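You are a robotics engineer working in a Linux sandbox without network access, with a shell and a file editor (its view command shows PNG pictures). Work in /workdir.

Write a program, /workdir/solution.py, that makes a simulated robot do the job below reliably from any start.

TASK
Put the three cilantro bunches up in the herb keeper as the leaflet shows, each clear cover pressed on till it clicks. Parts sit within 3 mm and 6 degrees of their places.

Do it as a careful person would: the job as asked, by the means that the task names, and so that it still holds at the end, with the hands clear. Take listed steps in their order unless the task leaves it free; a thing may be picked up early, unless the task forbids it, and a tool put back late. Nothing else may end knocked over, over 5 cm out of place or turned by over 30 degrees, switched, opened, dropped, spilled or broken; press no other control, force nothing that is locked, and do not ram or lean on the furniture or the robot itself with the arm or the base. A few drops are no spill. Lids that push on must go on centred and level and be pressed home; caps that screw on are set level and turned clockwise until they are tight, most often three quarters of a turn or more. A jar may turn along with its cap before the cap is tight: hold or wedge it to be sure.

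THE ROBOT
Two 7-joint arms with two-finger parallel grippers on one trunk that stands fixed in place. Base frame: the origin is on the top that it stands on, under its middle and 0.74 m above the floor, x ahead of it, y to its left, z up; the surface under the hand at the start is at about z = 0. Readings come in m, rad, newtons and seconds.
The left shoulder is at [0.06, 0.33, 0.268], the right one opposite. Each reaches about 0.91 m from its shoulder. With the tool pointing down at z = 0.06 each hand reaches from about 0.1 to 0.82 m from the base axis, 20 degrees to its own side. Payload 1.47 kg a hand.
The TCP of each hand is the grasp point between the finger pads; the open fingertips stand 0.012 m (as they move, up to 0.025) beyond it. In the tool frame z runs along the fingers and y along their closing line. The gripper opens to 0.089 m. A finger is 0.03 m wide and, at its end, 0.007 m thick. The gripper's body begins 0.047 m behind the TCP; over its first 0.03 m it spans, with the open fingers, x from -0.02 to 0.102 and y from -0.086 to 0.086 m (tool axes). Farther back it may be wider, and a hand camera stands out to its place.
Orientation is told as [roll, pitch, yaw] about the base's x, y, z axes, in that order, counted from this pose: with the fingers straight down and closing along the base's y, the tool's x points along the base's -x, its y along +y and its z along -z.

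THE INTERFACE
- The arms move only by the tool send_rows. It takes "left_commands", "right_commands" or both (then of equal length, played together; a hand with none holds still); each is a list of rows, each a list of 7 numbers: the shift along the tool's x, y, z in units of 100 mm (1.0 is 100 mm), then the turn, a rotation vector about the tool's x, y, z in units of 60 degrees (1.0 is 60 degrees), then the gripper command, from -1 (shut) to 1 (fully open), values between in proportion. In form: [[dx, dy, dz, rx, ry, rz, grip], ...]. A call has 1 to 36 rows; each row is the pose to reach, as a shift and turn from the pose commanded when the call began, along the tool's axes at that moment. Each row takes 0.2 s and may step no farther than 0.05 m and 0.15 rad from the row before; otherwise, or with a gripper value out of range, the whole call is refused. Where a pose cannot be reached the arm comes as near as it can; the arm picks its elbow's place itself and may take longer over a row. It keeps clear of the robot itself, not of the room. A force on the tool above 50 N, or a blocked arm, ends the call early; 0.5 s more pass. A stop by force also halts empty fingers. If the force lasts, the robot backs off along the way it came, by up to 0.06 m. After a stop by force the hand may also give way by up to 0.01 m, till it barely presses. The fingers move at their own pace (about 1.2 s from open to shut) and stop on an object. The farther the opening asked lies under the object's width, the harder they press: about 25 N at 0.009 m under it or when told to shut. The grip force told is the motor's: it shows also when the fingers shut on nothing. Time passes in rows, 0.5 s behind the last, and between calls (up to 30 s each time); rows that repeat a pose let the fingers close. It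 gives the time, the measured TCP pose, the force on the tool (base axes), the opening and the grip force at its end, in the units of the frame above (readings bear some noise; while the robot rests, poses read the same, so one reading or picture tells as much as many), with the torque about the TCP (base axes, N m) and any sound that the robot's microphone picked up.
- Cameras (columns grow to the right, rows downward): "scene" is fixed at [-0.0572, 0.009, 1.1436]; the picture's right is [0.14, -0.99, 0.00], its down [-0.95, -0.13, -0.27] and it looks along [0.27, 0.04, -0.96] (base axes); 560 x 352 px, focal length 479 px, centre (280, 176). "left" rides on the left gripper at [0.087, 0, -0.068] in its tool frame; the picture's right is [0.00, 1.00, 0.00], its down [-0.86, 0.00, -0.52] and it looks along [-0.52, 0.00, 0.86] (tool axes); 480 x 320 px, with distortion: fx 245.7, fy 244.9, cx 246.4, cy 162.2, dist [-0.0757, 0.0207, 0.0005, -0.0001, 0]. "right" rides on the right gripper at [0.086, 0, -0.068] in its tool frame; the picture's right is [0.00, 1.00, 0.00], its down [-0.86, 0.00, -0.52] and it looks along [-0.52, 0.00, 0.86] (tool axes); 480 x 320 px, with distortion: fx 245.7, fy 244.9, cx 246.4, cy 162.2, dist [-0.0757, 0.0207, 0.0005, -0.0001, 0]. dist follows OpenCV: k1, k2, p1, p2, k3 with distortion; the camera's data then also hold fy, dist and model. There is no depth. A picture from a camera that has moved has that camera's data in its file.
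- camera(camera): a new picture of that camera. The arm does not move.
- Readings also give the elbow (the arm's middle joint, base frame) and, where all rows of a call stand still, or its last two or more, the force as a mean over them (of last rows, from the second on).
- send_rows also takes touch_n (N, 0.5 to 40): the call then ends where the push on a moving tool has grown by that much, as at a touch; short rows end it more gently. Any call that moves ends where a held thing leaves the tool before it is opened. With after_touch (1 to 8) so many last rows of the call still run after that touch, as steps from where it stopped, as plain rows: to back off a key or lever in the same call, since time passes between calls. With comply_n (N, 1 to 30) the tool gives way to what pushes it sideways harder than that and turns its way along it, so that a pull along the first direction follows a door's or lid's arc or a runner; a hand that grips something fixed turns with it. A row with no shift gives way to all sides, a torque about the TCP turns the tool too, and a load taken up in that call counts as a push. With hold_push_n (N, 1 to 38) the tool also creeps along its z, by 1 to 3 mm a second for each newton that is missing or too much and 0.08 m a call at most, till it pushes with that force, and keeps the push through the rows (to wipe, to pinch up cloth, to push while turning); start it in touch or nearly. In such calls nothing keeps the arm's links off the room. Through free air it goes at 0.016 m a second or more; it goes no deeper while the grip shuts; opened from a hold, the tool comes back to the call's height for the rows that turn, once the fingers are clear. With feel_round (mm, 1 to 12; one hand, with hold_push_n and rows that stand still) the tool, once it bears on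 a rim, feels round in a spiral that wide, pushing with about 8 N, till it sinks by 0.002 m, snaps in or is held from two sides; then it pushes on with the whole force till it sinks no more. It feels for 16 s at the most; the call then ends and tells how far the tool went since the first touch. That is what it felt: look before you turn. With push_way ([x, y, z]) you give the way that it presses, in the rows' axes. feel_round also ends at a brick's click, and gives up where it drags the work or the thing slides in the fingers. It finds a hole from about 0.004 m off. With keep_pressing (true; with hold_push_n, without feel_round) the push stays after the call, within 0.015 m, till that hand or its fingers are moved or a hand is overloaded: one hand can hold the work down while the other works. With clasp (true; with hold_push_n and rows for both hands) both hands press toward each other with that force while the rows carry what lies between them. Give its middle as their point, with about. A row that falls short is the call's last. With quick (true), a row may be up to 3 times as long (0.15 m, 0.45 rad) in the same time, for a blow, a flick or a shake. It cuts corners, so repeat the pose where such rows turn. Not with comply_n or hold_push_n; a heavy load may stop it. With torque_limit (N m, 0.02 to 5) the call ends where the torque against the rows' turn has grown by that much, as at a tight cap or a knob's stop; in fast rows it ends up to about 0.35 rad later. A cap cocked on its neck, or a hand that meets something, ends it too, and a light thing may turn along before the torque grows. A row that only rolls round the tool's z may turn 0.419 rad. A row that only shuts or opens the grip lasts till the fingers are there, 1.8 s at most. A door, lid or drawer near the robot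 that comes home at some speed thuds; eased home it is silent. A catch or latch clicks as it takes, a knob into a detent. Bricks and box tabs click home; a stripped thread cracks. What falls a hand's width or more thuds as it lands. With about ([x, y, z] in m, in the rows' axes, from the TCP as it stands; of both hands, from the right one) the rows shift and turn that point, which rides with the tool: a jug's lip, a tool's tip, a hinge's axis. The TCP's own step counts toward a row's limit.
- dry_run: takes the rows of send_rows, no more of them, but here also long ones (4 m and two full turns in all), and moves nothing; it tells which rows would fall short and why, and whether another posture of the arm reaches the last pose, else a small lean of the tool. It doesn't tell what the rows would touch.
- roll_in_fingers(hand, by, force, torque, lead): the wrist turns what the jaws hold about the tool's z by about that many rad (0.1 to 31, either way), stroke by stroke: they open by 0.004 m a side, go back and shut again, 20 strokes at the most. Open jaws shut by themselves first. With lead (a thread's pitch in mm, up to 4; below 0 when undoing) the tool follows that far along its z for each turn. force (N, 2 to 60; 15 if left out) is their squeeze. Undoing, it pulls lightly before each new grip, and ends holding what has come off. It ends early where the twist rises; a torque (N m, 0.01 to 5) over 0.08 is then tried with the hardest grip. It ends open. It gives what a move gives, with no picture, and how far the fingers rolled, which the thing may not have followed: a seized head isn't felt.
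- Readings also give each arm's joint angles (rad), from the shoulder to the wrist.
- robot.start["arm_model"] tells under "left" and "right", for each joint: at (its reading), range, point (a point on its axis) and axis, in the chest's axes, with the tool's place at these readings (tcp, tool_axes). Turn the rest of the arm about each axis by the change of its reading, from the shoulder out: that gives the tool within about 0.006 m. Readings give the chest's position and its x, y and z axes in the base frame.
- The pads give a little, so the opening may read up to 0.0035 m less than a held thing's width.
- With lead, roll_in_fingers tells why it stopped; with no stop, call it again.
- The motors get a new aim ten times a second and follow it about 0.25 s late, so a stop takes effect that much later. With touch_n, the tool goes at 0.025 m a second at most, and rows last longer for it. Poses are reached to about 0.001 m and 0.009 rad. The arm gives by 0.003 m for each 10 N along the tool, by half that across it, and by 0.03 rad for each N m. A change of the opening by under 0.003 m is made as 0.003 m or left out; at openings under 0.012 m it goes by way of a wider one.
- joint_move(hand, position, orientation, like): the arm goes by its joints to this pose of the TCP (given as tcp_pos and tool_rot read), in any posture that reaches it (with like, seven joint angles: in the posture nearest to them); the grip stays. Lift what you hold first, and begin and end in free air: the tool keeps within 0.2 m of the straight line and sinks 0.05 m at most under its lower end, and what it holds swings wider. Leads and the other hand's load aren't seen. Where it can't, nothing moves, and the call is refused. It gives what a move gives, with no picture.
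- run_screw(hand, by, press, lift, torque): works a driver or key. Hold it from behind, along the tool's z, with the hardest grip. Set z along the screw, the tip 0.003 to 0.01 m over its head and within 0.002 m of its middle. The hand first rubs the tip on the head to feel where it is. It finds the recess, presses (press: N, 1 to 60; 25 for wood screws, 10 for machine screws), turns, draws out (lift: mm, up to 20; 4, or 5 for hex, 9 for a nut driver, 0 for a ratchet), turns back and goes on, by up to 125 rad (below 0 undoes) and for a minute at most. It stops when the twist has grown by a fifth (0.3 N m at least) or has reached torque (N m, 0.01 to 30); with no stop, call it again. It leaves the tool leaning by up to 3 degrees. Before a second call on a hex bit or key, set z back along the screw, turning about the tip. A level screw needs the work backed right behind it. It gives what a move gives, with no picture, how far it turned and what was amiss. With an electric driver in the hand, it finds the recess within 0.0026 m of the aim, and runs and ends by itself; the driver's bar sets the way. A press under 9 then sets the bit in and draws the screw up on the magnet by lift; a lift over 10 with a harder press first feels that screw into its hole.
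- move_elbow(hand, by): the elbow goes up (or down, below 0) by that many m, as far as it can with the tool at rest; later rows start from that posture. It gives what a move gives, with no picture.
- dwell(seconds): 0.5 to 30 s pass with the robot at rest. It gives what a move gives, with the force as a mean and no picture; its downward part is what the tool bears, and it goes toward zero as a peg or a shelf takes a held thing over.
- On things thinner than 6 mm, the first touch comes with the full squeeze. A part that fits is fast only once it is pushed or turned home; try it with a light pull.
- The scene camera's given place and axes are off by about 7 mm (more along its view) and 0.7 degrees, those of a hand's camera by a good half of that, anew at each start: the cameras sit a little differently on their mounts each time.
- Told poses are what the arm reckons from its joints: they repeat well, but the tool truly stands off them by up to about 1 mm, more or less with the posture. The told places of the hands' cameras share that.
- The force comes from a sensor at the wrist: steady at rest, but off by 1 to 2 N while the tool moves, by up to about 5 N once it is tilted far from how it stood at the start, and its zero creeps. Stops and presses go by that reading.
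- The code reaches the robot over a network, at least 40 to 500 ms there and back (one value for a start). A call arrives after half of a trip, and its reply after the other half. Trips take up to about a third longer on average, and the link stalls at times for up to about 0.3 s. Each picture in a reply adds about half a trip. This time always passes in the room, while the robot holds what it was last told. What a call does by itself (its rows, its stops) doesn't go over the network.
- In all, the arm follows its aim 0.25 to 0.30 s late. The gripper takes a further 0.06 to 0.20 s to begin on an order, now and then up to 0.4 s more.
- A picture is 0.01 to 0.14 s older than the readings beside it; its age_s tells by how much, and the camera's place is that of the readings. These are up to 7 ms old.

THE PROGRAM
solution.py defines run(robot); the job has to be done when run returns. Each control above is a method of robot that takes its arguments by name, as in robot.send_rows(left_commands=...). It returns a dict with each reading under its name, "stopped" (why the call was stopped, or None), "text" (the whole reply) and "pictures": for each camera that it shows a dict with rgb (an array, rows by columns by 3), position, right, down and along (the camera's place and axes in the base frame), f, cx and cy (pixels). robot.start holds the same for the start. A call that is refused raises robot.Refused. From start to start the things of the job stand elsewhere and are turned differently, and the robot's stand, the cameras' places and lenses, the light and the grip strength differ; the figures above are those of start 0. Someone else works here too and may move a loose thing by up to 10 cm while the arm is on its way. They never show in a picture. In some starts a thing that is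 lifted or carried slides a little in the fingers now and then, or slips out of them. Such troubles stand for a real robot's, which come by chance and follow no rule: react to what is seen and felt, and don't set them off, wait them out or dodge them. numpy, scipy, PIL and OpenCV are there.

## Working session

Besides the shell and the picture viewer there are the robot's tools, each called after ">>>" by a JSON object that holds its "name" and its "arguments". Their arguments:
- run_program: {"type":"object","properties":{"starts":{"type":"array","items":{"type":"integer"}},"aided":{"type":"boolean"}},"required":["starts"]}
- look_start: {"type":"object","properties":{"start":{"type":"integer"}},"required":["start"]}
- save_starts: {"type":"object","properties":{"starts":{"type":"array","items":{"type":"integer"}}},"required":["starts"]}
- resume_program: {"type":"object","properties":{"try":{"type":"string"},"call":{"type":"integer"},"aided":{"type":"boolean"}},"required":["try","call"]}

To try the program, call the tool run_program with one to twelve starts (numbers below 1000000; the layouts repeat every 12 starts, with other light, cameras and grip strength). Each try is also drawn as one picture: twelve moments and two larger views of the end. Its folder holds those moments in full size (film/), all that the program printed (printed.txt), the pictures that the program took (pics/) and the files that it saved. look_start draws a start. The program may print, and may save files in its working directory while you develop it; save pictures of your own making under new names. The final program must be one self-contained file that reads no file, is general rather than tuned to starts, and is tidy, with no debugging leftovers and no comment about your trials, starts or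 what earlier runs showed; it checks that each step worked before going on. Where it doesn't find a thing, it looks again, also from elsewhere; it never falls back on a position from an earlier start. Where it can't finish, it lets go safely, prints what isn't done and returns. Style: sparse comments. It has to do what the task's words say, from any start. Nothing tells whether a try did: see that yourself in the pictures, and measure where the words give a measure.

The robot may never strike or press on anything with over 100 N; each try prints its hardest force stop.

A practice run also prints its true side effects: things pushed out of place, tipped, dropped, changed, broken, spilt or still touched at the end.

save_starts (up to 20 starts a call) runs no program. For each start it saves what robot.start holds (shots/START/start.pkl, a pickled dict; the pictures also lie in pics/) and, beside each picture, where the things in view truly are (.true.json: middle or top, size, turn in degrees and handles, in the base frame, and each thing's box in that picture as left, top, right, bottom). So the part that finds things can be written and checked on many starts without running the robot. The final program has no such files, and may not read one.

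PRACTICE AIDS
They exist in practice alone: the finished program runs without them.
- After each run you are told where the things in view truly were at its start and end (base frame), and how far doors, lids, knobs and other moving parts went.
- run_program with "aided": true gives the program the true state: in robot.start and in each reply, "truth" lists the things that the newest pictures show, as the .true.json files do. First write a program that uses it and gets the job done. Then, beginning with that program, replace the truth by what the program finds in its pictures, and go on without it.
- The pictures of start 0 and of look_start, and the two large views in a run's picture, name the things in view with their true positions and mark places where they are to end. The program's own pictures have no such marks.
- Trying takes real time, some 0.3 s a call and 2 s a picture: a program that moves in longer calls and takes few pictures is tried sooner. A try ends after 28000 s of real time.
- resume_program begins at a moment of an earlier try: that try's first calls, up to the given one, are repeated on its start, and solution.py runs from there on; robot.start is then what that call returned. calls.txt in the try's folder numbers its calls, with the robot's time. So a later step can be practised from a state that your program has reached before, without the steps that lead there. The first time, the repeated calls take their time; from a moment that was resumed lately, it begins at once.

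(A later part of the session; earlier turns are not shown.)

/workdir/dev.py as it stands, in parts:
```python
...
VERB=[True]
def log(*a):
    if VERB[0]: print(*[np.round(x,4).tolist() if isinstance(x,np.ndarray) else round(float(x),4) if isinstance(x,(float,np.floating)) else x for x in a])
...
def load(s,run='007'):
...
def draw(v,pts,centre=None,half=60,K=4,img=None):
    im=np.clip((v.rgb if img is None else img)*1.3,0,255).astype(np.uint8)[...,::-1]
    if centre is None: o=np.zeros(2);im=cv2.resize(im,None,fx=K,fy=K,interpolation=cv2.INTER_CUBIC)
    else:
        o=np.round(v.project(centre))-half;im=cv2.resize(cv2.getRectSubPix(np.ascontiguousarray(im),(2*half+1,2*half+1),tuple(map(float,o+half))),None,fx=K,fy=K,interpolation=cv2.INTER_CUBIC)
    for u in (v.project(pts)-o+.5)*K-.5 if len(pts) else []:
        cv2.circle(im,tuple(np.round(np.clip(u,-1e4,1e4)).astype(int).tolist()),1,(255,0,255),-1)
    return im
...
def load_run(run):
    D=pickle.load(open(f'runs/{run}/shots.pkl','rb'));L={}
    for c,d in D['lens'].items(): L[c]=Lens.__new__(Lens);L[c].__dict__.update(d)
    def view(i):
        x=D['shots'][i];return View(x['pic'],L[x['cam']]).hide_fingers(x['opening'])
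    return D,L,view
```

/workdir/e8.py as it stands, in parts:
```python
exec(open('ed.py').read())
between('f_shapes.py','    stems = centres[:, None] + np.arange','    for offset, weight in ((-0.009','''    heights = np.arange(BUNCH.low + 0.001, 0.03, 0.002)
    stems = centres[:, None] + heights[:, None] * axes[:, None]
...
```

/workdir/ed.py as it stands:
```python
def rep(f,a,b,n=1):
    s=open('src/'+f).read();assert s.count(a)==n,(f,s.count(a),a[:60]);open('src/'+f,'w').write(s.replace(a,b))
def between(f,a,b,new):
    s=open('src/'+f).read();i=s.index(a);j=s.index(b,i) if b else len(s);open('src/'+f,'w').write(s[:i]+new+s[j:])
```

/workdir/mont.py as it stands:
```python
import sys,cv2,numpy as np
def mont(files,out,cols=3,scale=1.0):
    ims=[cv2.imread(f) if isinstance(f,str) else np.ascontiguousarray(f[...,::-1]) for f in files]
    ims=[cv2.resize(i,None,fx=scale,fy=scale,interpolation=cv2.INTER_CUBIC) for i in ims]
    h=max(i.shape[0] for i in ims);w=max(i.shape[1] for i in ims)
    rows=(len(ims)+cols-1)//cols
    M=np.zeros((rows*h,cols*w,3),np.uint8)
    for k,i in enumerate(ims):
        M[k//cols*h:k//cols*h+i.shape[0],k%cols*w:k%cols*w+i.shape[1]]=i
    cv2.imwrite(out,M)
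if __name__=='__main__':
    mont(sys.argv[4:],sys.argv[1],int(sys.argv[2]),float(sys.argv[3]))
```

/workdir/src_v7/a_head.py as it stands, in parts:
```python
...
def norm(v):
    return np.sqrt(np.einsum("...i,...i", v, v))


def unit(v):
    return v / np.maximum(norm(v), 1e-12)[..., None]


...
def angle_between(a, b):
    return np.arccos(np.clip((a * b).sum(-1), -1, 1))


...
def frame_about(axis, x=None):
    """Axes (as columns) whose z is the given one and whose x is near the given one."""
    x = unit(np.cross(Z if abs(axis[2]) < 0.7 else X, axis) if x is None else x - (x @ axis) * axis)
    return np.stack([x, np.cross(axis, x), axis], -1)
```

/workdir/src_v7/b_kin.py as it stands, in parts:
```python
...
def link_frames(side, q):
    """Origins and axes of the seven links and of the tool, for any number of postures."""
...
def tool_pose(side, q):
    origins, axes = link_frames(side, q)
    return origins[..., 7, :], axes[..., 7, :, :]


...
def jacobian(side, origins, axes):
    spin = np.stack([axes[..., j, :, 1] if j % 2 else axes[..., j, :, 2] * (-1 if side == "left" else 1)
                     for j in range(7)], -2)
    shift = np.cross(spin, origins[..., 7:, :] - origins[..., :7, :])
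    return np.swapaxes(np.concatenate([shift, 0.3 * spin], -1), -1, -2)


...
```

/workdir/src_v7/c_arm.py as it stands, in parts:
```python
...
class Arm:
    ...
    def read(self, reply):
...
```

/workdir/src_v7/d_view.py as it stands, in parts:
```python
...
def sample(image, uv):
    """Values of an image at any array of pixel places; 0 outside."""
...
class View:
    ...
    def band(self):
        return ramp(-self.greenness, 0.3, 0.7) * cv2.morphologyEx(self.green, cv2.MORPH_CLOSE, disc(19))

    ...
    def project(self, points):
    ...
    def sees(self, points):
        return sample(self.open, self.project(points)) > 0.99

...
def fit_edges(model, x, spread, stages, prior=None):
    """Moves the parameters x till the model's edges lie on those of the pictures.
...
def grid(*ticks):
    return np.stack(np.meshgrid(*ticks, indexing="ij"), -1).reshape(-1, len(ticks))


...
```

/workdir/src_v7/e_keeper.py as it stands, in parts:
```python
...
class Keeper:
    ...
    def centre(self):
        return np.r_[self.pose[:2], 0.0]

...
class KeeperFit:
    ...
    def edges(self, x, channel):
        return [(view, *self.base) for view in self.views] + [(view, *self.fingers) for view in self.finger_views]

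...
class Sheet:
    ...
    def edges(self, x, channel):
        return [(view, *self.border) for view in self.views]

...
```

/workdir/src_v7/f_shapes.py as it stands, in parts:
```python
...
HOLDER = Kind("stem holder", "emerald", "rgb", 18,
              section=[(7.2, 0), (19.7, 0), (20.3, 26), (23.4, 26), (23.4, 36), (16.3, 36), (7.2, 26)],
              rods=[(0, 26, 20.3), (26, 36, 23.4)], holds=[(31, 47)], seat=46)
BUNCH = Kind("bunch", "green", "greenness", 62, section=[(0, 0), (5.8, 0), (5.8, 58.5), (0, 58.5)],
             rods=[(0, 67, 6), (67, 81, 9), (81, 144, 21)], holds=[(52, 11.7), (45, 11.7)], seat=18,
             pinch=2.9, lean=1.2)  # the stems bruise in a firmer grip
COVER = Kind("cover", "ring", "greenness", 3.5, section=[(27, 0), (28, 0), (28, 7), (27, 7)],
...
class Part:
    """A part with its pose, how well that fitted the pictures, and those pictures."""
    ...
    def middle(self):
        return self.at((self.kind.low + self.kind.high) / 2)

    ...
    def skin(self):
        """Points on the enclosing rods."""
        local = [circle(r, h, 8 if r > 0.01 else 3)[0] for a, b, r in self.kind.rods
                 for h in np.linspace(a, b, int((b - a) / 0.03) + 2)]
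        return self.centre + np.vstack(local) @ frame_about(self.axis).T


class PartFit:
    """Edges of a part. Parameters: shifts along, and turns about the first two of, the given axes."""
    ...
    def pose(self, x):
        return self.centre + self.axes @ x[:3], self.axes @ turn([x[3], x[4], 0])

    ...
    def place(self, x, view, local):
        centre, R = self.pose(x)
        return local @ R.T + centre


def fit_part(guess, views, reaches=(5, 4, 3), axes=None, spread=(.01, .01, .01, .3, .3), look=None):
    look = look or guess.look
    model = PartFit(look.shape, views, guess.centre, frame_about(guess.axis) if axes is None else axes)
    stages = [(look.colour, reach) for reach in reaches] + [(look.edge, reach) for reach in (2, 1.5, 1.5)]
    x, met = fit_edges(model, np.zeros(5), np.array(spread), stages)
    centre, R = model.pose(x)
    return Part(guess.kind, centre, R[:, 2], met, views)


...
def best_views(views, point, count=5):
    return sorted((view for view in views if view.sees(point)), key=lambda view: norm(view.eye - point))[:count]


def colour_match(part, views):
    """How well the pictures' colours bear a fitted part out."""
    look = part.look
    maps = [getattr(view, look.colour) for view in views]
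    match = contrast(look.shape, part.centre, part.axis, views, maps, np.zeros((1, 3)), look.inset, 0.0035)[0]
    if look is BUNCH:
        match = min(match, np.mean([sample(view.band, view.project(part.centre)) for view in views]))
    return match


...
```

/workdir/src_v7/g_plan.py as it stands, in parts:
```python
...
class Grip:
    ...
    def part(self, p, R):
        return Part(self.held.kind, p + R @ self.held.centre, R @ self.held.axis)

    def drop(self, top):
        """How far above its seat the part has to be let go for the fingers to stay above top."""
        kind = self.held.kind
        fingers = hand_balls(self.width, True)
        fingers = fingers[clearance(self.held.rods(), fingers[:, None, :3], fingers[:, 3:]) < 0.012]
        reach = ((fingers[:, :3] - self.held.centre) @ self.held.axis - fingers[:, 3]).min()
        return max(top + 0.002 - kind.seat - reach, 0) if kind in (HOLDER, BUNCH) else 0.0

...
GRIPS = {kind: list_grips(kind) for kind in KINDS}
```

```bash
cd /workdir; cat > t.py <<'E'
exec(open('dev.py').read())
J=pickle.load(open('js.pkl','rb'))
rows=[]
for n,side,q0,q,q1,*_ in J:
    if np.abs(q0-q1).max()<1e-3: continue
    o,a=link_frames(side,q)
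    e=norm(o[3]-link_frames(side,q1)[0][3])
    sv=np.linalg.svd(jacobian(side,o,a))[1][-1]
    way=tool_pose(side,np.linspace(q0,q,15))[0]
    # wrist centre
    rows.append([e,sv,a[7][2,2],o[7][2],o[5][2],o[6][2],o[3][2],q[1],q[3],q[4],q[5],np.abs(q-q0).max(),way[:,2].max()])
rows=np.array(rows);b=(rows[:,0]>.06)&(rows[:,6]>.4)
print('e sv Rz tcpz w5z w6z elbz q2 q4 q5 q6 dq zmax');print(rows[b].round(2))
g=rows[~b&(rows[:,2]>-.3)]
print(len(g));print(np.percentile(g,[0,10,50,90,100],0).round(2))
print(np.percentile(rows[~b][:,1],[0,1,5,50]))
for th in (.55,.58,.6,.62): print(th,((rows[:,4]>th)&~b).sum(),((rows[:,4]>th)&b).sum())
E
timeout 200 python3 t.py
```

```text
e sv Rz tcpz w5z w6z elbz q2 q4 q5 q6 dq zmax
[[ 0.19  0.07 -0.    0.55  0.55  0.55  0.48 -0.93  2.4   1.07  0.27  1.57  0.57]
 [ 0.12  0.08 -0.02  0.54  0.55  0.55  0.48 -0.9   2.37  1.06  0.31  1.54  0.56]
 [ 0.13  0.08 -0.03  0.56  0.57  0.56  0.51 -0.75  2.21 -1.1   0.37  0.73  0.58]
 [ 0.25  0.1  -1.    0.15  0.4   0.3   0.51  0.49  1.72  0.34  1.05  1.38  0.26]
 [ 0.14  0.07 -0.02  0.56  0.56  0.57  0.49 -0.89  2.42  1.22  0.28  1.56  0.58]
 [ 0.12  0.08 -0.05  0.53  0.54  0.54  0.49 -0.86  2.37  1.09  0.33  1.52  0.55]
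 [ 0.18  0.11 -0.28  0.55  0.6   0.6   0.52 -0.76  2.32 -1.08  0.73  1.11  0.55]
 [ 0.22  0.08 -0.18  0.56  0.58  0.58  0.52 -0.72  2.34  1.33  0.44  1.39  0.56]
 [ 0.17  0.04  0.16  0.65  0.58  0.63  0.55 -0.49  2.19  1.16 -0.59  1.14  0.65]
 [ 0.25  0.11 -0.04  0.33  0.27  0.33  0.52  0.41  2.33  1.75 -1.31  1.05  0.33]]
120
[[ 0.    0.01 -0.29  0.13  0.25  0.16  0.4  -1.05  1.38 -1.8  -1.37  0.12  0.16]
 [ 0.    0.03 -0.26  0.18  0.3   0.22  0.49 -0.63  1.62 -1.27 -0.29  0.3   0.18]
 [ 0.    0.11 -0.26  0.28  0.39  0.32  0.52  0.31  1.99  0.81  1.46  0.99  0.31]
 [ 0.01  0.14 -0.01  0.54  0.57  0.56  0.56  0.6   2.36  1.44  2.09  1.39  0.56]
 [ 0.02  0.16  0.55  0.67  0.65  0.67  0.57  0.93  2.74  2.04  2.42  1.57  0.68]]
[0.0034 0.0143 0.0366 0.114 ]
0.55 661 5
0.58 563 2
0.6 515 0
0.62 473 0
```

```bash
cd /workdir; for s in 218 221 222; do echo == $s; n=$(grep -n "no way to the keeper" runs/032_start$s/log.txt | head -1 | cut -d: -f1); sed -n "$((n-42)),$((n+8))p" runs/032_start$s/log.txt | grep -v "^way\|^travel\|  pic\|^loose" | cut -c1-200; done
```

```text
== 218
confirm cover [0.3762, -0.1592, 0.0272] [0.6735, 0.7391, -0.0056] 3 met 0.707 0.6593
confirm bunch [0.2443, -0.2611, 0.028] [0.9985, -0.034, 0.0436] 2 met 0.6756 0.0
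confirm cover [0.3744, -0.3956, 0.0375] [0.947, -0.3206, -0.0188] 3 met 0.8116 0.8756
confirm bunch [0.245, -0.2616, 0.0306] [0.9977, -0.0553, 0.0387] 2 met 0.6365 0.0
  snap 10
take right bunch [0.245, -0.2616, 0.0306] [0.9977, -0.0553, 0.0387] grip [-0.0091, 0.0, 0.0127] [-0.9063, 0.0, -0.4226] costs 0.651 0.859 R [-0.3866, 0.0214, -0.922] [-0.9206, 0.051, 0.3872]
confirm bunch [0.2451, -0.2611, 0.0319] [0.999, -0.0389, 0.023] 1 met 0.6051 0.0
   TRUE before bunch [0.245, -0.26, 0.03] tilt 90 est-true [8.9, -1.5, -0.2] 89.4
at part [-0.2185, -0.2184, -0.2853] [0.3, 0.2, 0.4]
  MOVED call 383 send_rows cilantro bunch [0.246, -0.261, 0.029] 89
shut 0.0117 5.5 [0.2, 0.2, 0.7]
lifted 0.0117 5.2 [0.2, 0.3, -0.2]
refused 0 [0.6, -0.2, 0.1, 2.1, -1.6, -0.4, 0.1] [0.4, -0.5, 0.1, 2.8, -0.8, 0.3, 0.3]
put 2 1.6787 [-0.4532, 0.7849, -0.4226] [0.2113, -0.366, -0.9063]
watcher [0.6186, 0.6624, 0.4226] 0.23 across 0.9571 sight 0.0198 behind 0.0859
stems 12.3901 -2.0 -0.008 0.0
hold [-0.4, 0.7, -8.9] 1.3107
   TRUE held bunch [0.301, -0.109, 0.19] tilt 0 est-true [-1.1, -0.2, -0.3] 1.1
TROUBLE there is no way to the keeper with the bunch None
  MOVED call 405 send_rows cilantro bunch [0.259, -0.334, 0.029] 80
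  MOVED call 406 send_rows cilantro bunch [0.259, -0.334, 0.026] 82
TROUBLE a part was set down just anywhere [0.2698, -0.3405, 0.4201]
== 221
take right bunch [0.2306, -0.2943, 0.0373] [0.9628, -0.1534, 0.2226] grip [-0.0091, 0.0, 0.0127] [-0.9063, 0.0, -0.4226] costs 0.651 1.1811 R [-0.2684, -0.2711, -0.9244] [-0.9371, 0.2957, 0.1854]
confirm bunch [0.2316, -0.2938, 0.037] [0.973, -0.1057, 0.2051] 1 met 0.3635 0.0
TROUBLE the bunch is not where it was [0.2306, -0.2943, 0.0373]
confirm cover [0.2051, -0.1409, 0.0282] [-0.0844, -0.9889, 0.122] 2 met 0.5866 0.4289
confirm bunch [0.2326, -0.2902, 0.0286] [1.0, -0.0077, -0.0009] 3 met 0.7781 0.6637
  snap 10
take right bunch [0.2461, -0.44, 0.0281] [0.9996, 0.015, -0.023] grip [0.0097, 0.0, 0.0143] [0.9659, 0.0, -0.2588] costs 0.9063 0.6009 R [-0.281, -0.0042, -0.9597] [0.9596, 0.0144, -0.281]
confirm bunch [0.2461, -0.4396, 0.029] [0.9986, 0.0162, -0.0499] 1 met 0.71 0.0
   TRUE before bunch [0.246, -0.439, 0.03] tilt 90 est-true [10.1, -0.8, -2.0] 91.3
at part [-0.046, 0.0014, 0.2997] [0.5, 0.1, -0.2]
  MOVED call 358 send_rows cilantro bunch [0.247, -0.44, 0.03] 90
shut 0.0109 5.6 [0.3, 0.3, -0.2]
lifted 0.0109 5.3 [0.1, -0.1, -0.4]
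put 1 1.5694 [-0.7399, 0.6209, -0.2588] [-0.1983, 0.1664, 0.9659]
watcher [0.6186, 0.6624, 0.4226] 0.23 across 0.9985 sight 0.0186 behind 0.0857
stems 11.8521 4.0 -0.008 -0.002
hold [0.8, -0.7, -8.7] 2.7472
   TRUE held bunch [0.302, -0.075, 0.19] tilt 2 est-true [-0.2, -0.6, -0.0] 2.9
TROUBLE there is no way to the keeper with the bunch None
  MOVED call 376 send_rows cilantro bunch [0.261, -0.334, 0.033] 75
  MOVED call 377 send_rows cilantro bunch [0.242, -0.286, 0.03] 90
  MOVED call 377 send_rows cilantro bunch [0.26, -0.334, 0.027] 81
  MOVED call 378 send_rows cilantro bunch [0.246, -0.265, 0.03] 90
  MOVED call 378 send_rows cilantro bunch [0.26, -0.329, 0.029] 90
TROUBLE a part was set down just anywhere [0.2698, -0.3402, 0.4197]
== 222
confirm cover [0.4629, -0.2326, 0.0364] [-0.2385, -0.9711, 0.0109] 3 met 0.6277 0.5513
confirm cover [0.5814, -0.3746, 0.0014] [-0.0163, -0.0007, 0.9999] 3 met 0.6441 0.7459
confirm bunch [0.2939, -0.3203, 0.0286] [0.9987, -0.0376, -0.035] 2 met 0.6138 0.0
  snap 11
take right bunch [0.2771, -0.4706, 0.0382] [0.9696, -0.0512, 0.2394] grip [-0.0091, 0.0, 0.0037] [-0.9063, 0.0, -0.4226] costs 0.003 0.5084 R [-0.1931, 0.0102, -0.9811] [-0.9798, 0.0517, 0.1934]
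confirm bunch [0.2789, -0.4706, 0.0374] [0.9659, -0.0378, 0.2563] 1 met 0.8427 0.8943
   TRUE before bunch [0.29, -0.47, 0.03] tilt 90 est-true [-2.3, -1.1, 12.6] 75.5
at part [-0.0712, 0.0598, -0.3913] [-0.3, 0.5, 1.0]
shut 0.0112 6.1 [-0.4, 0.2, 0.9]
lifted 0.0112 5.5 [-0.6, 0.3, 0.4]
put 1 1.6067 [-0.4532, 0.7849, -0.4226] [0.2113, -0.366, -0.9063]
watcher [0.6186, 0.6624, 0.4226] 0.23 across 0.9564 sight 0.0153 behind 1.0
stems 5.7557 10.0 0.0 -0.006
hold [-2.4, 4.2, 0.2] 6.9843
   TRUE held bunch [0.343, -0.063, 0.198] tilt 14 est-true [4.0, -6.0, 0.9] 7.0
put 1 2.064 [-0.7284, 0.6113, -0.3093] [0.2371, -0.1986, -0.951]
watcher [0.6186, 0.6624, 0.4226] 0.23 across 0.9984 sight 0.0166 behind 1.0
stems 12.4476 8.0 0.0 -0.006
hold [-5.5, 4.6, -1.0] 8.0
   TRUE held bunch [0.344, -0.07, 0.198] tilt 8 est-true [-0.4, 0.9, -0.3] 8.0
TROUBLE there is no way to the keeper with the bunch None
lay down [0.19, -0.173, 0.021] [1.0, 0.0, 0.0]
  MOVED call 410 send_rows cilantro bunch [0.201, -0.172, 0.017] 83
  MOVED call 411 send_rows cilantro bunch [0.203, -0.173, 0.02] 90
```

```bash
cd /workdir; grep -h "TRUE before bunch" runs/029*/log.txt runs/03[12]_start*/log.txt | sed 's/.*bunch //' | awk '{printf "%s | ", $0; if (NR%2==0) print ""}' | tr -d '[],' | cut -c1-150
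```

```text
0.29 -0.471 0.03 tilt 90 est-true -1.8 1.2 1.8 89.3 | 0.293 -0.396 0.03 tilt 90 est-true -1.0 0.2 -1.1 90.5 | 
0.296 -0.321 0.03 tilt 90 est-true 6.7 0.3 -1.5 91.3 | 0.292 -0.364 0.03 tilt 90 est-true 0.7 -0.2 -1.0 89.9 | 
0.292 -0.439 0.03 tilt 90 est-true 0.3 -0.1 -3.3 90.8 | 0.292 -0.289 0.03 tilt 90 est-true 0.5 -0.9 3.4 85.1 | 
0.3 -0.373 0.03 tilt 90 est-true 0.0 -1.0 -1.5 90.0 | 0.3 -0.298 0.03 tilt 90 est-true 1.7 -1.5 1.8 88.1 | 
0.3 -0.448 0.03 tilt 90 est-true 8.3 -1.3 0.7 92.7 | 0.245 -0.26 0.03 tilt 90 est-true -0.3 -0.6 -0.4 89.6 | 
0.239 -0.41 0.03 tilt 90 est-true -1.0 -0.6 0.3 89.4 | 0.242 -0.335 0.03 tilt 90 est-true -0.3 -0.8 0.7 88.7 | 
0.281 -0.43 0.03 tilt 90 est-true -0.9 -1.0 -0.3 89.6 | 0.291 -0.355 0.03 tilt 90 est-true -0.2 -1.9 -0.6 89.4 | 
0.301 -0.281 0.03 tilt 90 est-true 8.9 -2.4 -2.6 92.1 | 0.292 -0.364 0.03 tilt 90 est-true -2.0 -0.9 3.0 88.7 | 
0.292 -0.439 0.03 tilt 90 est-true 0.1 -0.3 0.7 88.2 | 0.292 -0.289 0.03 tilt 90 est-true 0.3 -1.0 -0.4 89.9 | 
0.294 -0.455 0.03 tilt 90 est-true -0.4 -0.1 -1.7 89.5 | 0.297 -0.381 0.03 tilt 90 est-true -0.3 0.8 -1.0 90.4 | 
0.3 -0.306 0.03 tilt 90 est-true 0.7 0.6 -1.3 90.1 | 0.292 -0.289 0.03 tilt 90 est-true 0.0 -3.2 -2.2 92.1 | 
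0.292 -0.439 0.03 tilt 90 est-true -0.0 -2.3 0.4 88.1 | 0.292 -0.364 0.03 tilt 90 est-true 1.7 -2.4 -7.5 92.2 | 
0.242 -0.189 0.03 tilt 90 est-true 0.6 -0.4 4.1 85.8 | 0.242 -0.264 0.03 tilt 90 est-true 0.2 0.9 0.8 87.8 | 
0.364 -0.211 0.03 tilt 90 est-true 0.6 -0.1 0.9 90.2 | 0.242 -0.339 0.03 tilt 90 est-true 0.9 0.4 -1.8 89.9 | 
0.292 -0.439 0.03 tilt 90 est-true -0.7 0.1 -0.9 89.3 | 0.292 -0.289 0.03 tilt 90 est-true -1.3 0.8 -0.7 89.9 | 
0.292 -0.364 0.03 tilt 90 est-true 0.1 0.7 1.2 87.3 | 0.298 -0.461 0.03 tilt 90 est-true -0.1 2.0 -2.2 89.5 | 
0.291 -0.386 0.03 tilt 90 est-true 0.4 1.2 0.6 89.0 | 0.287 -0.315 0.03 tilt 90 est-true -3.2 4.8 2.7 83.1 | 
0.242 -0.439 0.03 tilt 90 est-true -0.0 -0.1 -2.2 91.5 | 0.242 -0.364 0.03 tilt 90 est-true -0.2 -0.7 3.1 86.4 | 
0.25 -0.336 0.03 tilt 79 est-true 1.0 0.4 1.2 75.9 | 0.244 -0.267 0.03 tilt 90 est-true 0.4 0.1 -0.8 88.7 | 
0.296 -0.321 0.03 tilt 90 est-true -4.0 -1.1 0.3 89.9 | 0.293 -0.396 0.03 tilt 90 est-true -0.5 -0.7 0.1 89.8 | 
0.29 -0.471 0.03 tilt 90 est-true -2.2 -1.0 12.7 75.7 | 0.201 -0.174 0.02 tilt 90 est-true -0.8 -1.2 -0.9 90.1 | 
0.294 -0.455 0.03 tilt 90 est-true -0.2 -2.2 -1.5 90.1 | 0.3 -0.305 0.03 tilt 90 est-true 0.1 -0.7 -1.5 90.2 | 
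0.297 -0.381 0.03 tilt 90 est-true 0.1 -0.9 -0.1 88.7 | 0.292 -0.289 0.03 tilt 90 est-true -0.1 -0.7 -0.5 90.8 | 
0.292 -0.364 0.03 tilt 90 est-true -0.1 -1.1 0.1 88.6 | 0.292 -0.439 0.03 tilt 90 est-true 0.5 -0.9 3.0 85.8 | 
0.292 -0.364 0.03 tilt 90 est-true -0.1 0.5 -1.1 90.3 | 0.292 -0.439 0.03 tilt 90 est-true -0.3 -0.0 -1.4 90.7 | 
0.292 -0.289 0.03 tilt 90 est-true -2.6 0.6 -0.6 90.1 | 0.242 -0.189 0.03 tilt 90 est-true -2.5 0.2 1.9 90.6 | 
0.242 -0.264 0.03 tilt 90 est-true 0.0 0.4 -0.0 91.0 | 0.242 -0.264 0.03 tilt 90 est-true 0.5 0.7 0.8 87.2 | 
0.242 -0.339 0.03 tilt 90 est-true 0.6 0.8 -0.7 88.4 | 0.3 -0.448 0.03 tilt 90 est-true -2.7 -2.2 11.9 76.6 | 
0.3 -0.373 0.03 tilt 90 est-true -1.1 -1.9 -0.8 89.3 | 0.3 -0.298 0.03 tilt 90 est-true -1.2 -0.6 -1.6 89.3 | 
0.239 -0.41 0.03 tilt 90 est-true -0.4 -0.7 0.2 88.6 | 0.242 -0.335 0.03 tilt 90 est-true 0.4 -0.7 -0.3 89.7 | 
0.245 -0.26 0.03 tilt 90 est-true 8.9 -1.5 -0.2 89.4 | 0.259 -0.335 0.026 tilt 82 est-true -0.2 -1.2 -0.2 81.7 | 
0.242 -0.364 0.03 tilt 90 est-true 0.8 -0.3 2.6 86.2 | 0.242 -0.439 0.03 tilt 90 est-true 16.5 -0.4 -0.4 89.2 | 
0.246 -0.439 0.03 tilt 90 est-true 10.1 -0.8 -2.0 91.3 | 0.26 -0.329 0.029 tilt 90 est-true 1.4 -0.5 -0.5 89.7 | 
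0.246 -0.265 0.03 tilt 90 est-true 0.6 -0.7 1.0 89.5 | 0.222 -0.265 0.03 tilt 90 est-true 1.5 -0.1 -0.0 87.7 | 
0.29 -0.47 0.03 tilt 90 est-true -2.3 -1.1 12.6 75.5 | 0.293 -0.396 0.03 tilt 90 est-true -0.7 -0.2 -1.5 89.1 | 
0.296 -0.321 0.03 tilt 90 est-true -0.3 -0.4 -0.1 89.6 | 0.301 -0.281 0.03 tilt 90 est-true 3.0 -1.1 0.6 88.3 | 
0.291 -0.355 0.03 tilt 90 est-true 2.1 -2.0 1.2 88.6 | 0.281 -0.43 0.03 tilt 90 est-true -0.3 -1.1 -1.1 88.9 | 
0.321 -0.289 0.03 tilt 90 est-true 0.2 -0.8 -1.5 89.3 | 0.292 -0.364 0.03 tilt 90 est-true 0.6 0.6 -1.8 91.1 | 
0.292 -0.439 0.03 tilt 90 est-true 0.3 -0.2 -1.6 89.4 | 0.292 -0.289 0.03 tilt 90 est-true 11.4 0.4 -2.2 90.9 | 
0.242 -0.189 0.03 tilt 90 est-true -1.4 -0.3 1.7 89.7 | 0.242 -0.264 0.03 tilt 90 est-true 1.4 0.6 -1.1 90.4 | 
0.242 -0.339 0.03 tilt 90 est-true -2.9 -0.5 3.5 82.2 | 
```

```bash
cd /workdir; grep -n "confirm bunch\|identify bunch\|  pic\|take right bunch" runs/032_start218/log.txt | awk -F: '$1>380 && $1<580' | cut -c1-110 | tail -42; grep -n "confirm bunch \[0.2[78].*-0.47\|identify bunch \[0.2[78].*-0.47\|  pic" runs/032_start222/log.txt | grep -B3 "bunch" | cut -c1-120 | tail -32
```

```text
437:  pic 76 call 316
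440:  pic 77 call 319
443:  pic 78 call 321
444:confirm bunch [0.2324, -0.3357, 0.031] [0.9987, -0.0077, 0.0512] 2 met 0.6491 0.0278
445:confirm bunch [0.2424, -0.2612, 0.0316] [0.9985, -0.0503, 0.0215] 2 met 0.7069 0.0
450:  pic 79 call 324
453:  pic 80 call 326
456:  pic 81 call 328
458:confirm bunch [0.2327, -0.3355, 0.0287] [0.9991, -0.0308, 0.0295] 2 met 0.7182 0.0751
459:confirm bunch [0.2438, -0.2611, 0.028] [0.9992, -0.0404, -0.0024] 3 met 0.6861 0.0
464:  pic 82 call 330
467:  pic 83 call 332
470:  pic 84 call 334
472:confirm bunch [0.2331, -0.3352, 0.0294] [0.9993, -0.0382, -0.0049] 2 met 0.7428 0.0
473:confirm bunch [0.2441, -0.2578, 0.0253] [0.9912, -0.1039, 0.0819] 2 met 0.6484 0.0
477:take right bunch [0.2331, -0.3352, 0.0294] [0.9993, -0.0382, -0.0049] grip [-0.0091, 0.0, 0.0127] [-0.9063
480:  pic 85 call 338
481:confirm bunch [0.2314, -0.335, 0.0279] [0.9987, -0.0469, 0.0173] 1 met 0.846 0.8671
492:  pic 86 call 347
493:  pic 87 call 348
499:  pic 88 call 353
500:  pic 89 call 354
506:  pic 90 call 357
509:  pic 91 call 359
512:  pic 92 call 361
513:confirm bunch [0.2469, -0.2607, 0.0276] [0.999, -0.0385, -0.0226] 2 met 0.6224 0.0
518:  pic 93 call 363
521:  pic 94 call 365
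524:  pic 95 call 367
526:confirm bunch [0.2443, -0.2611, 0.028] [0.9985, -0.034, 0.0436] 2 met 0.6756 0.0
530:  pic 96 call 369
533:  pic 97 call 371
536:  pic 98 call 373
538:confirm bunch [0.245, -0.2616, 0.0306] [0.9977, -0.0553, 0.0387] 2 met 0.6365 0.0
541:take right bunch [0.245, -0.2616, 0.0306] [0.9977, -0.0553, 0.0387] grip [-0.0091, 0.0, 0.0127] [-0.9063, 
544:  pic 99 call 379
545:confirm bunch [0.2451, -0.2611, 0.0319] [0.999, -0.0389, 0.023] 1 met 0.6051 0.0
558:  pic 100 call 392
559:  pic 101 call 393
573:  pic 102 call 413
576:  pic 103 call 417
579:  pic 104 call 419
77:  pic 21 call 59
80:  pic 22 call 61
83:  pic 23 call 63
94:identify bunch [0.2804, -0.4707, 0.0282] [0.9991, -0.0415, 0.0071] 5 0.6246 met 0.6714 0.5815 1.0
--
547:  pic 100 call 368
550:  pic 101 call 370
553:  pic 102 call 372
555:confirm bunch [0.2897, -0.4722, 0.0273] [0.9994, -0.0271, 0.0205] 3 met 0.4849 0.0
557:identify bunch [0.2794, -0.4727, 0.0263] [0.9977, -0.0651, -0.0171] 3 0.598 met 0.6582 0.376 1.0
561:  pic 103 call 374
564:  pic 104 call 376
567:  pic 105 call 378
569:confirm bunch [0.2771, -0.4706, 0.0382] [0.9696, -0.0512, 0.2394] 3 met 0.7829 0.285
--
576:  pic 107 call 382
579:  pic 108 call 384
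588:  pic 109 call 387
589:confirm bunch [0.2789, -0.4706, 0.0374] [0.9659, -0.0378, 0.2563] 1 met 0.8427 0.8943
```

```bash
cd /workdir; cat > t.py <<'E'
exec(open('dev.py').read())
ims=[]
def show(run,ids,c,a):
    D,L,view=load_run(run);p=Part(BUNCH,np.array(c),np.array(a));R=frame_about(p.axis)
    for i in ids:
        v=view(i);pts=BUNCH.shape.edges((v.eye-p.centre)@R,True)[0]@R.T+p.centre
        ims.append(draw(v,pts,p.centre,45,3))
        ims.append(draw(v,[],p.centre,45,3,img=np.dstack([v.band,v.green,0*v.band])*196))
show('032_start218',[96,97,98,99],[0.245, -0.2616, 0.0306],[0.9977, -0.0553, 0.0387])
show('032_start222',[103,104,105,109],[0.2771, -0.4706, 0.0382],[0.9696, -0.0512, 0.2394])
cv2.imwrite('v/a.png',np.vstack([np.hstack(ims[k:k+4]) for k in range(0,16,4)]))
E
timeout 200 python3 t.py
```

```text
(no output)
```

View /workdir/v/a.png

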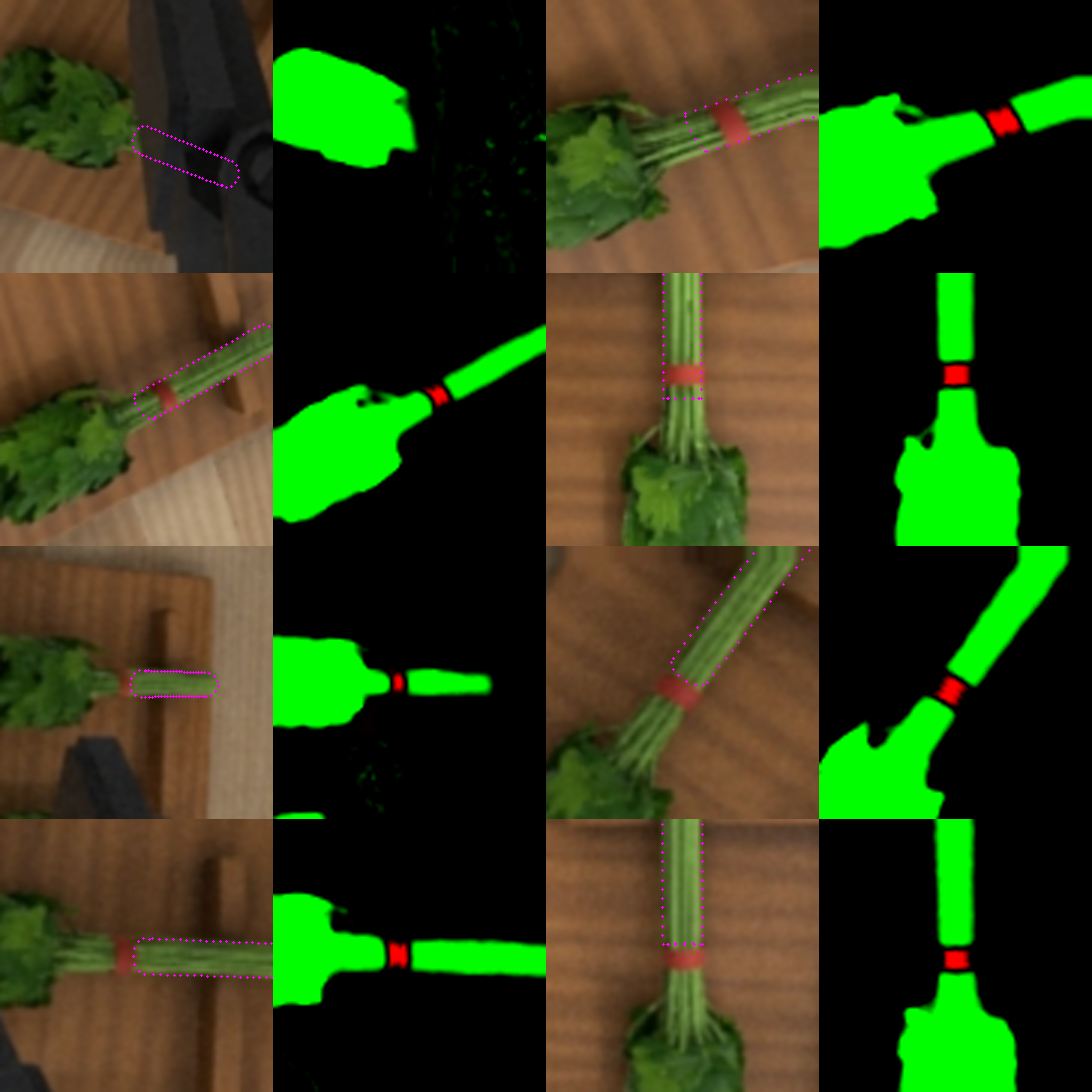

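```bash
cd /workdir; cat ed.py
python3 - <<'E'
from ed import *
rep('f_shapes.py','''def fit_part(guess, views, reaches=(5, 4, 3), axes=None, spread=(.01, .01, .01, .3, .3), look=None):
    look = look or guess.look
''','''def band_place(guess, views):
    """Where the views show the rubber band of a bunch, near a guessed place."""
    normal, pull = np.eye(3) / 0.006 ** 2, np.zeros(3)
    for view in views:
        uv, size = view.project(guess), 0.004 * view.focal[0] / norm(guess - view.eye)
        spot, around = uv, grid(*[np.arange(-5, 5.1, 0.25)] * 2) * size
        for reach in (5, 2):
            pixels = spot + around[norm(around) < reach * size]
            weights = sample(view.band, pixels)
            spot = (weights @ pixels + 1e-6 * spot) / (weights.sum() + 1e-6)
        if weights.mean() > 0.08 and sample(view.open, pixels).mean() > 0.95:
            J = (view.project(guess + 1e-4 * np.eye(3)) - uv).T / 1e-4
            normal, pull = normal + J.T @ J / 0.6 ** 2, pull + J.T @ (spot - uv) / 0.6 ** 2
    return guess + np.linalg.solve(normal, pull)


def fit_part(guess, views, reaches=(5, 4, 3), axes=None, spread=(.01, .01, .01, .3, .3), look=None):
    look = look or guess.look
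    if look is BUNCH:  # the stems' edges tell little of depth and tilt
        guess = Part(BUNCH, band_place(guess.centre, views), guess.axis * [1, 1, abs(guess.axis[2]) > 0.35])
        spread = (.0005, .0005, .0005, .05, .3)
''')
E
cat > t12.py <<'E'
exec(open('dev.py').read())
import re,ast
VERB[0]=False
new=fit_part
def old(guess,views,reaches=(5,4,3)):
    model=PartFit(BUNCH.shape,views,guess.centre,frame_about(guess.axis))
    x,met=fit_edges(model,np.zeros(5),np.array((.01,.01,.01,.3,.3)),[('green',r) for r in reaches]+[('greenness',r) for r in (2,1.5,1.5)])
    c,R=model.pose(x);return Part(BUNCH,c,R[:,2],met,views)
rng=np.random.default_rng(0);out=[]
for d in sorted(glob.glob('runs/029_start*')+glob.glob('runs/03[12]_start*')):
    D,L,view=load_run(d[5:]);last=-1;V={}
    for l in open(d+'/log.txt'):
        if l.startswith('  pic'): last=int(l.split()[1])
        if l.startswith('confirm bunch'):
            c,a=[np.array(ast.literal_eval(x)) for x in re.findall(r'\[.*?\]',l)[:2]]
            if int(l.split(']')[2].split()[0])<2: continue
            V={i:V.get(i) or view(i) for i in range(last-2,last+1)}
            T=[t for i in V for t in D['shots'][i]['truth'] if t['name']=='cilantro bunch']
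            if not T: continue
            t=min(T,key=lambda t:norm(c-t['centre']))
            if norm(c-t['centre'])>.03: continue
            a0=unit(a*[1,1,0]);tc=np.array(t['centre']);tc[2]-=.0008*0
            g=Part(BUNCH,tc-.01*a0+rng.normal(0,.002,3)+a0*rng.normal(0,.003),a0+rng.normal(0,.04,3))
            seen=[v for v in best_views(V.values(),g.centre) if norm(v.eye-g.centre)<.42 and v.sees(g.skin()).mean()>.6]
            if len(seen)<2: continue
            row=[]
            for f in (old,new):
                p=f(g,seen);e=(p.middle()-tc)*1000;row+=[e@a0,e@np.cross(Z,a0),e[2],np.degrees(angle_between(p.axis,Z))-t['tilt'],p.met,colour_match(p,seen)]
            out.append(row)
            if max(np.abs(row[6:9]))>4 or abs(row[9])>6 or row[10]<.52: print(d[5:],last,len(seen),np.round(row,2),t['tilt'])
out=np.array(out);print(len(out));print(np.mean(out,0).round(2));print(np.std(out,0).round(2));print(np.percentile(np.abs(out),[5,95,100],0).round(2))
E
timeout 550 python3 t12.py | tail -40
```

```text
def rep(f,a,b,n=1):
    s=open('src/'+f).read();assert s.count(a)==n,(f,s.count(a),a[:60]);open('src/'+f,'w').write(s.replace(a,b))
def between(f,a,b,new):
    s=open('src/'+f).read();i=s.index(a);j=s.index(b,i) if b else len(s);open('src/'+f,'w').write(s[:i]+new+s[j:])
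031_start207 89 3 [ 0.02  0.6   1.06 -3.41  0.72  0.38 -0.77 -0.64  4.14 -6.23  0.71  0.75] 90
031_start208 68 3 [-0.91  0.51  3.29 -5.93  0.69  0.73 -0.74  0.42  4.34 -4.68  0.68  0.7 ] 90
031_start209 30 2 [-1.89 -4.54 -8.6   1.76  0.78  0.48 -2.38  3.33  0.61 -6.06  0.73  0.69] 90
031_start209 61 2 [-0.36 -0.9   0.2  -3.47  0.56  0.01 -5.91 -0.42 -1.76 -4.49  0.6   0.54] 90
031_start209 61 2 [-5.76  0.48  2.97 -4.8   0.66  0.08 -4.59 -0.53 -0.91  0.02  0.6   0.63] 90
031_start210 104 2 [-6.35 -1.34  0.35 -2.66  0.66  0.78 -5.02 -1.91 -0.18 -0.33  0.59  0.72] 90
031_start214 90 2 [-3.38 -1.2  -1.18 -4.7   0.81  0.48 -1.16  1.81  3.79 -6.45  0.68  0.66] 90
031_start214 103 2 [-0.9  -2.58  3.77 -6.64  0.72  0.69 -1.78 -2.31  3.15 -6.49  0.72  0.72] 90
031_start214 107 2 [ 9.38 -0.32  1.54  1.35  0.6   0.   -2.26 -0.17  4.67 -0.06  0.48  0.4 ] 90
031_start215 70 2 [ 3.53 -1.27 -1.38  0.67  0.7   0.   -6.11 -0.27  0.85 -1.58  0.69  0.61] 90
031_start215 70 2 [ 4.2  -0.   -1.52  1.04  0.66  0.   -6.44  0.03  1.12 -2.41  0.64  0.62] 90
031_start215 81 2 [-7.9  -0.36  2.41 -1.46  0.73  0.3  -4.65 -0.48  2.34 -1.1   0.72  0.54] 90
031_start215 81 2 [-12.38  -0.14  -2.02   3.01   0.68   0.04  -2.63  -0.49   4.14  -2.53   0.65   0.67] 90
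031_start215 95 3 [-2.65  0.5  -0.56 -0.1   0.71  0.67 -2.03 -1.65  4.47 -6.22  0.66  0.75] 90
032_start204 88 2 [ 3.1  -0.14 -3.95  6.68  0.65  0.   -4.44  0.68 -0.42  0.93  0.64  0.62] 90
032_start217 46 3 [ 5.09 -0.88  1.45 -3.58  0.59  0.   -5.04 -0.82  1.76 -4.79  0.69  0.65] 90
032_start217 59 3 [ -3.94  -1.92  10.89 -13.53   0.74   0.07  -1.57  -1.17   4.03  -0.8    0.64   0.65] 90
032_start217 69 2 [ 7.02 -1.06 -4.59 -0.45  0.62  0.   -4.53 -1.35  2.45 -7.16  0.69  0.75] 90
032_start217 83 2 [ 3.11 -1.4  -1.12  2.41  0.69  0.   -5.54 -1.46  2.37 -1.22  0.69  0.66] 90
032_start218 81 2 [ 0.73 -0.77 -0.93 -1.72  0.71  0.07  0.25  5.81  5.96 -7.39  0.59  0.6 ] 90
032_start221 116 2 [-3.06  0.73  3.3   0.27  0.45  0.46 -0.43 -1.69  3.21 -0.35  0.44  0.39] 90
032_start222 48 3 [ 8.9  -1.17 -1.21  1.59  0.5   0.   -2.94 -0.52  4.62  1.1   0.54  0.36] 90
032_start222 89 2 [11.4   0.15  2.56  1.77  0.64  0.   -4.17  0.36  3.54  0.78  0.57  0.51] 90
032_start222 89 2 [10.67  0.39  2.75  1.17  0.64  0.   -3.36  0.63  5.16  0.69  0.57  0.51] 90
032_start222 95 2 [-6.46  2.21  3.6  -8.78  0.81  0.36 -4.02  1.88  1.94 -1.28  0.65  0.54] 90
032_start222 98 3 [ 6.98 -0.79 -1.17  0.6   0.61  0.   -1.52  0.2   4.95 -6.81  0.66  0.54] 90
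032_start222 98 3 [-4.57 -0.33  3.2  -7.14  0.7   0.61 -1.52 -1.    5.02 -6.22  0.61  0.53] 90
032_start222 108 2 [ 7.9   0.69 -1.79  2.06  0.61  0.   -7.11  0.36 -1.3  -0.26  0.54  0.48] 90
032_start222 116 3 [ 6.26 -2.64 -3.92  5.09  0.47  0.   -3.96 -0.66  2.35 -5.36  0.5   0.67] 90
032_start222 136 2 [-6.26 -0.23  1.28 -3.74  0.69  0.53 -4.43 -0.42 -1.03 -0.43  0.61  0.5 ] 90
032_start222 165 3 [ -6.46   0.7    8.06 -14.57   0.6    0.    -2.05   0.39   3.08  -0.52   0.47   0.5 ] 90
032_start224 72 2 [ 3.09 -0.8   2.16 -1.98  0.67  0.   -1.26 -1.85  4.26 -4.25  0.63  0.67] 90
032_start224 86 2 [-6.84  2.67  4.52 -3.01  0.61  0.   -4.16  1.05  0.95 -0.67  0.57  0.45] 90
032_start228 81 2 [-2.19 -0.94 -0.82  1.81  0.55  0.6  -1.74 -1.15  3.04 -1.53  0.52  0.61] 90
216
[ 0.48 -0.37 -0.09 -0.84  0.71  0.42 -1.76 -0.19  1.8  -2.26  0.68  0.69]
[4.29 1.73 3.18 4.12 0.09 0.3  1.85 1.32 1.57 1.96 0.08 0.11]
[[ 0.09  0.09  0.2   0.11  0.56  0.    0.12  0.09  0.24  0.17  0.55  0.47]
 [ 9.46  3.29  8.2  10.73  0.85  0.77  5.49  2.62  4.21  5.97  0.79  0.82]
 [12.38 10.26 11.9  14.57  0.95  0.81  7.27  5.81  5.96  7.39  0.88  0.85]]
```

```bash
cd /workdir; python3 - <<'E'
from ed import *
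between('f_shapes.py','def band_place','def fit_part','''def band_place(bunch, views):
    """The bunch's centre as the views show it by the near side of its rubber band."""
    normal, pull = np.eye(3) / 0.01 ** 2, np.zeros(3)
    for view in views:
        near_side = bunch.centre + 0.005 * frame_about(bunch.axis, view.eye - bunch.centre)[:, 0]
        uv, size = view.project(near_side), 0.004 * view.focal[0] / norm(near_side - view.eye)
        spot, around = uv, grid(*[np.arange(-5, 5.1, 0.25)] * 2)
        for reach in (5, 2):
            pixels = spot + size * around[norm(around) < reach]
            weights = sample(view.band, pixels)
            spot = (weights @ pixels + 1e-6 * spot) / (weights.sum() + 1e-6)
        if weights.mean() > 0.08 and sample(view.open, pixels).mean() > 0.95:
            J = (view.project(near_side + 1e-4 * np.eye(3)) - uv).T / 1e-4
            normal, pull = normal + J.T @ J / 0.6 ** 2, pull + J.T @ (spot - uv) / 0.6 ** 2
    return bunch.centre + np.linalg.solve(normal, pull)


''')
rep('f_shapes.py','band_place(guess.centre, views)','band_place(guess, views)')
E
timeout 550 python3 t12.py | tail -24
```

```text
029_start114 56 2 [ 8.69 -0.06 -2.41  6.48  0.53  0.   -2.59 -1.06  0.33  0.13  0.38  0.09] 90
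029_start143 87 3 [ 1.7  -1.63 -4.43 -0.94  0.67  0.6   1.06 -1.56 -4.27 -1.28  0.67  0.55] 90
029_start143 98 2 [ 2.82 -0.8  -6.1   0.07  0.64  0.   -1.52 -1.08 -4.87 -1.93  0.64  0.04] 90
029_start143 109 2 [ -0.71   5.41   7.71 -12.29   0.82   0.45  -0.08  -1.48  -4.68  -1.94   0.58   0.5 ] 90
029_start143 112 3 [ 1.78 -2.33 -7.32  1.7   0.71  0.5   1.51 -2.05 -4.8  -0.78  0.69  0.59] 90
031_start214 87 2 [11.69 -1.54 -1.51  3.4   0.49  0.    0.91 -1.73  1.75  0.23  0.41  0.11] 90
031_start214 103 3 [-5.2  -0.77  3.25 -8.39  0.66  0.48 -1.   -1.65  0.18 -1.97  0.47  0.44] 90
031_start214 107 2 [ 9.38 -0.32  1.54  1.35  0.6   0.   -0.18 -0.25  3.81  0.18  0.5   0.36] 90
032_start218 81 2 [ 0.73 -0.77 -0.93 -1.72  0.71  0.07  1.81  5.52  5.53 -6.71  0.56  0.38] 90
032_start221 116 2 [-3.06  0.73  3.3   0.27  0.45  0.46 -0.47 -1.53  3.17 -0.25  0.43  0.4 ] 90
032_start222 48 3 [ 8.9  -1.17 -1.21  1.59  0.5   0.   -2.66 -1.27 -0.04  0.07  0.41  0.28] 90
032_start222 89 2 [10.67  0.39  2.75  1.17  0.64  0.   -0.72  0.41  4.01  0.24  0.55  0.37] 90
032_start222 165 3 [ -6.46   0.7    8.06 -14.57   0.6    0.    -1.37  -0.35  -0.57  -3.63   0.44   0.4 ] 90
032_start228 81 2 [-2.19 -0.94 -0.82  1.81  0.55  0.6  -1.33 -0.35 -0.69  0.54  0.45  0.48] 90
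216
[ 0.48 -0.37 -0.09 -0.84  0.71  0.42 -0.91 -0.45 -0.67 -0.79  0.68  0.53]
[4.29 1.73 3.18 4.12 0.09 0.3  1.06 1.   1.3  1.46 0.1  0.24]
[[ 0.09  0.09  0.2   0.11  0.56  0.    0.1   0.06  0.07  0.11  0.53  0.  ]
 [ 9.46  3.29  8.2  10.73  0.85  0.77  2.66  2.06  3.29  3.21  0.82  0.79]
 [12.38 10.26 11.9  14.57  0.95  0.81  3.91  5.52  5.53  6.71  0.89  0.84]]
```

```bash
cd /workdir; python3 - <<'E'
from ed import *
rep('f_shapes.py','''def band_place(bunch, views):
    """The bunch's centre as the views show it by the near side of its rubber band."""
''','''def band_side(bunch, view):
    """The side of a bunch's rubber band that faces a view."""
    return bunch.centre + 0.005 * frame_about(bunch.axis, view.eye - bunch.centre)[:, 0]


def band_place(bunch, views):
    """The bunch's centre as the views show it by its band."""
''')
rep('f_shapes.py','near_side = bunch.centre + 0.005 * frame_about(bunch.axis, view.eye - bunch.centre)[:, 0]','near_side = band_side(bunch, view)')
rep('f_shapes.py','sample(view.band, view.project(part.centre))','sample(view.band, view.project(band_side(part, view)))')
rep('f_shapes.py','pinch=2.9, lean=1.2)','pinch=2.9, lean=1.2, least_met=0.42)')
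E
timeout 550 python3 t12.py | tail -6; python3 - <<'E'
import os;os.chdir('/workdir')
exec(open('dev.py').read())
top=HOLDER.seat+HOLDER.high
for g in GRIPS[BUNCH][:14]: print(round(g.cost,2),g.held.centre.round(3),g.held.axis.round(2),round(g.drop(top),4))
E
```

```text
216
[ 0.48 -0.37 -0.09 -0.84  0.71  0.45 -0.91 -0.45 -0.67 -0.79  0.68  0.68]
[4.29 1.73 3.18 4.12 0.09 0.36 1.06 1.   1.3  1.46 0.1  0.11]
[[ 0.09  0.09  0.2   0.11  0.56  0.    0.1   0.06  0.07  0.11  0.53  0.48]
 [ 9.46  3.29  8.2  10.73  0.85  0.81  2.66  2.06  3.29  3.21  0.82  0.81]
 [12.38 10.26 11.9  14.57  0.95  0.89  3.91  5.52  5.53  6.71  0.89  0.88]]
0.0 [-0.009  0.     0.004] [-0.91  0.   -0.42] 0.0335
0.01 [-0.01   0.     0.005] [-0.97  0.   -0.26] 0.032
0.1 [-0.01   0.     0.008] [-1.  0. -0.] 0.029
0.21 [-0.01  0.    0.01] [-0.97  0.   -0.26] 0.0307
0.25 [0.009 0.    0.004] [ 0.91  0.   -0.42] 0.0335
0.26 [0.01  0.    0.005] [ 0.97  0.   -0.26] 0.032
0.28 [-0.01   0.     0.011] [-0.97  0.    0.26] 0.036
0.3 [-0.01   0.     0.013] [-1.  0. -0.] 0.029
0.3 [-0.015  0.     0.001] [-0.91  0.   -0.42] 0.0405
0.31 [-0.016  0.     0.004] [-0.97  0.   -0.26] 0.039
0.34 [-0.014  0.    -0.002] [-0.82  0.   -0.57] 0.0415
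0.35 [0.01  0.    0.008] [ 1.  0. -0.] 0.029
0.4 [-0.017  0.     0.008] [-1.  0. -0.] 0.036
0.46 [0.01 0.   0.01] [ 0.97  0.   -0.26] 0.0307
```

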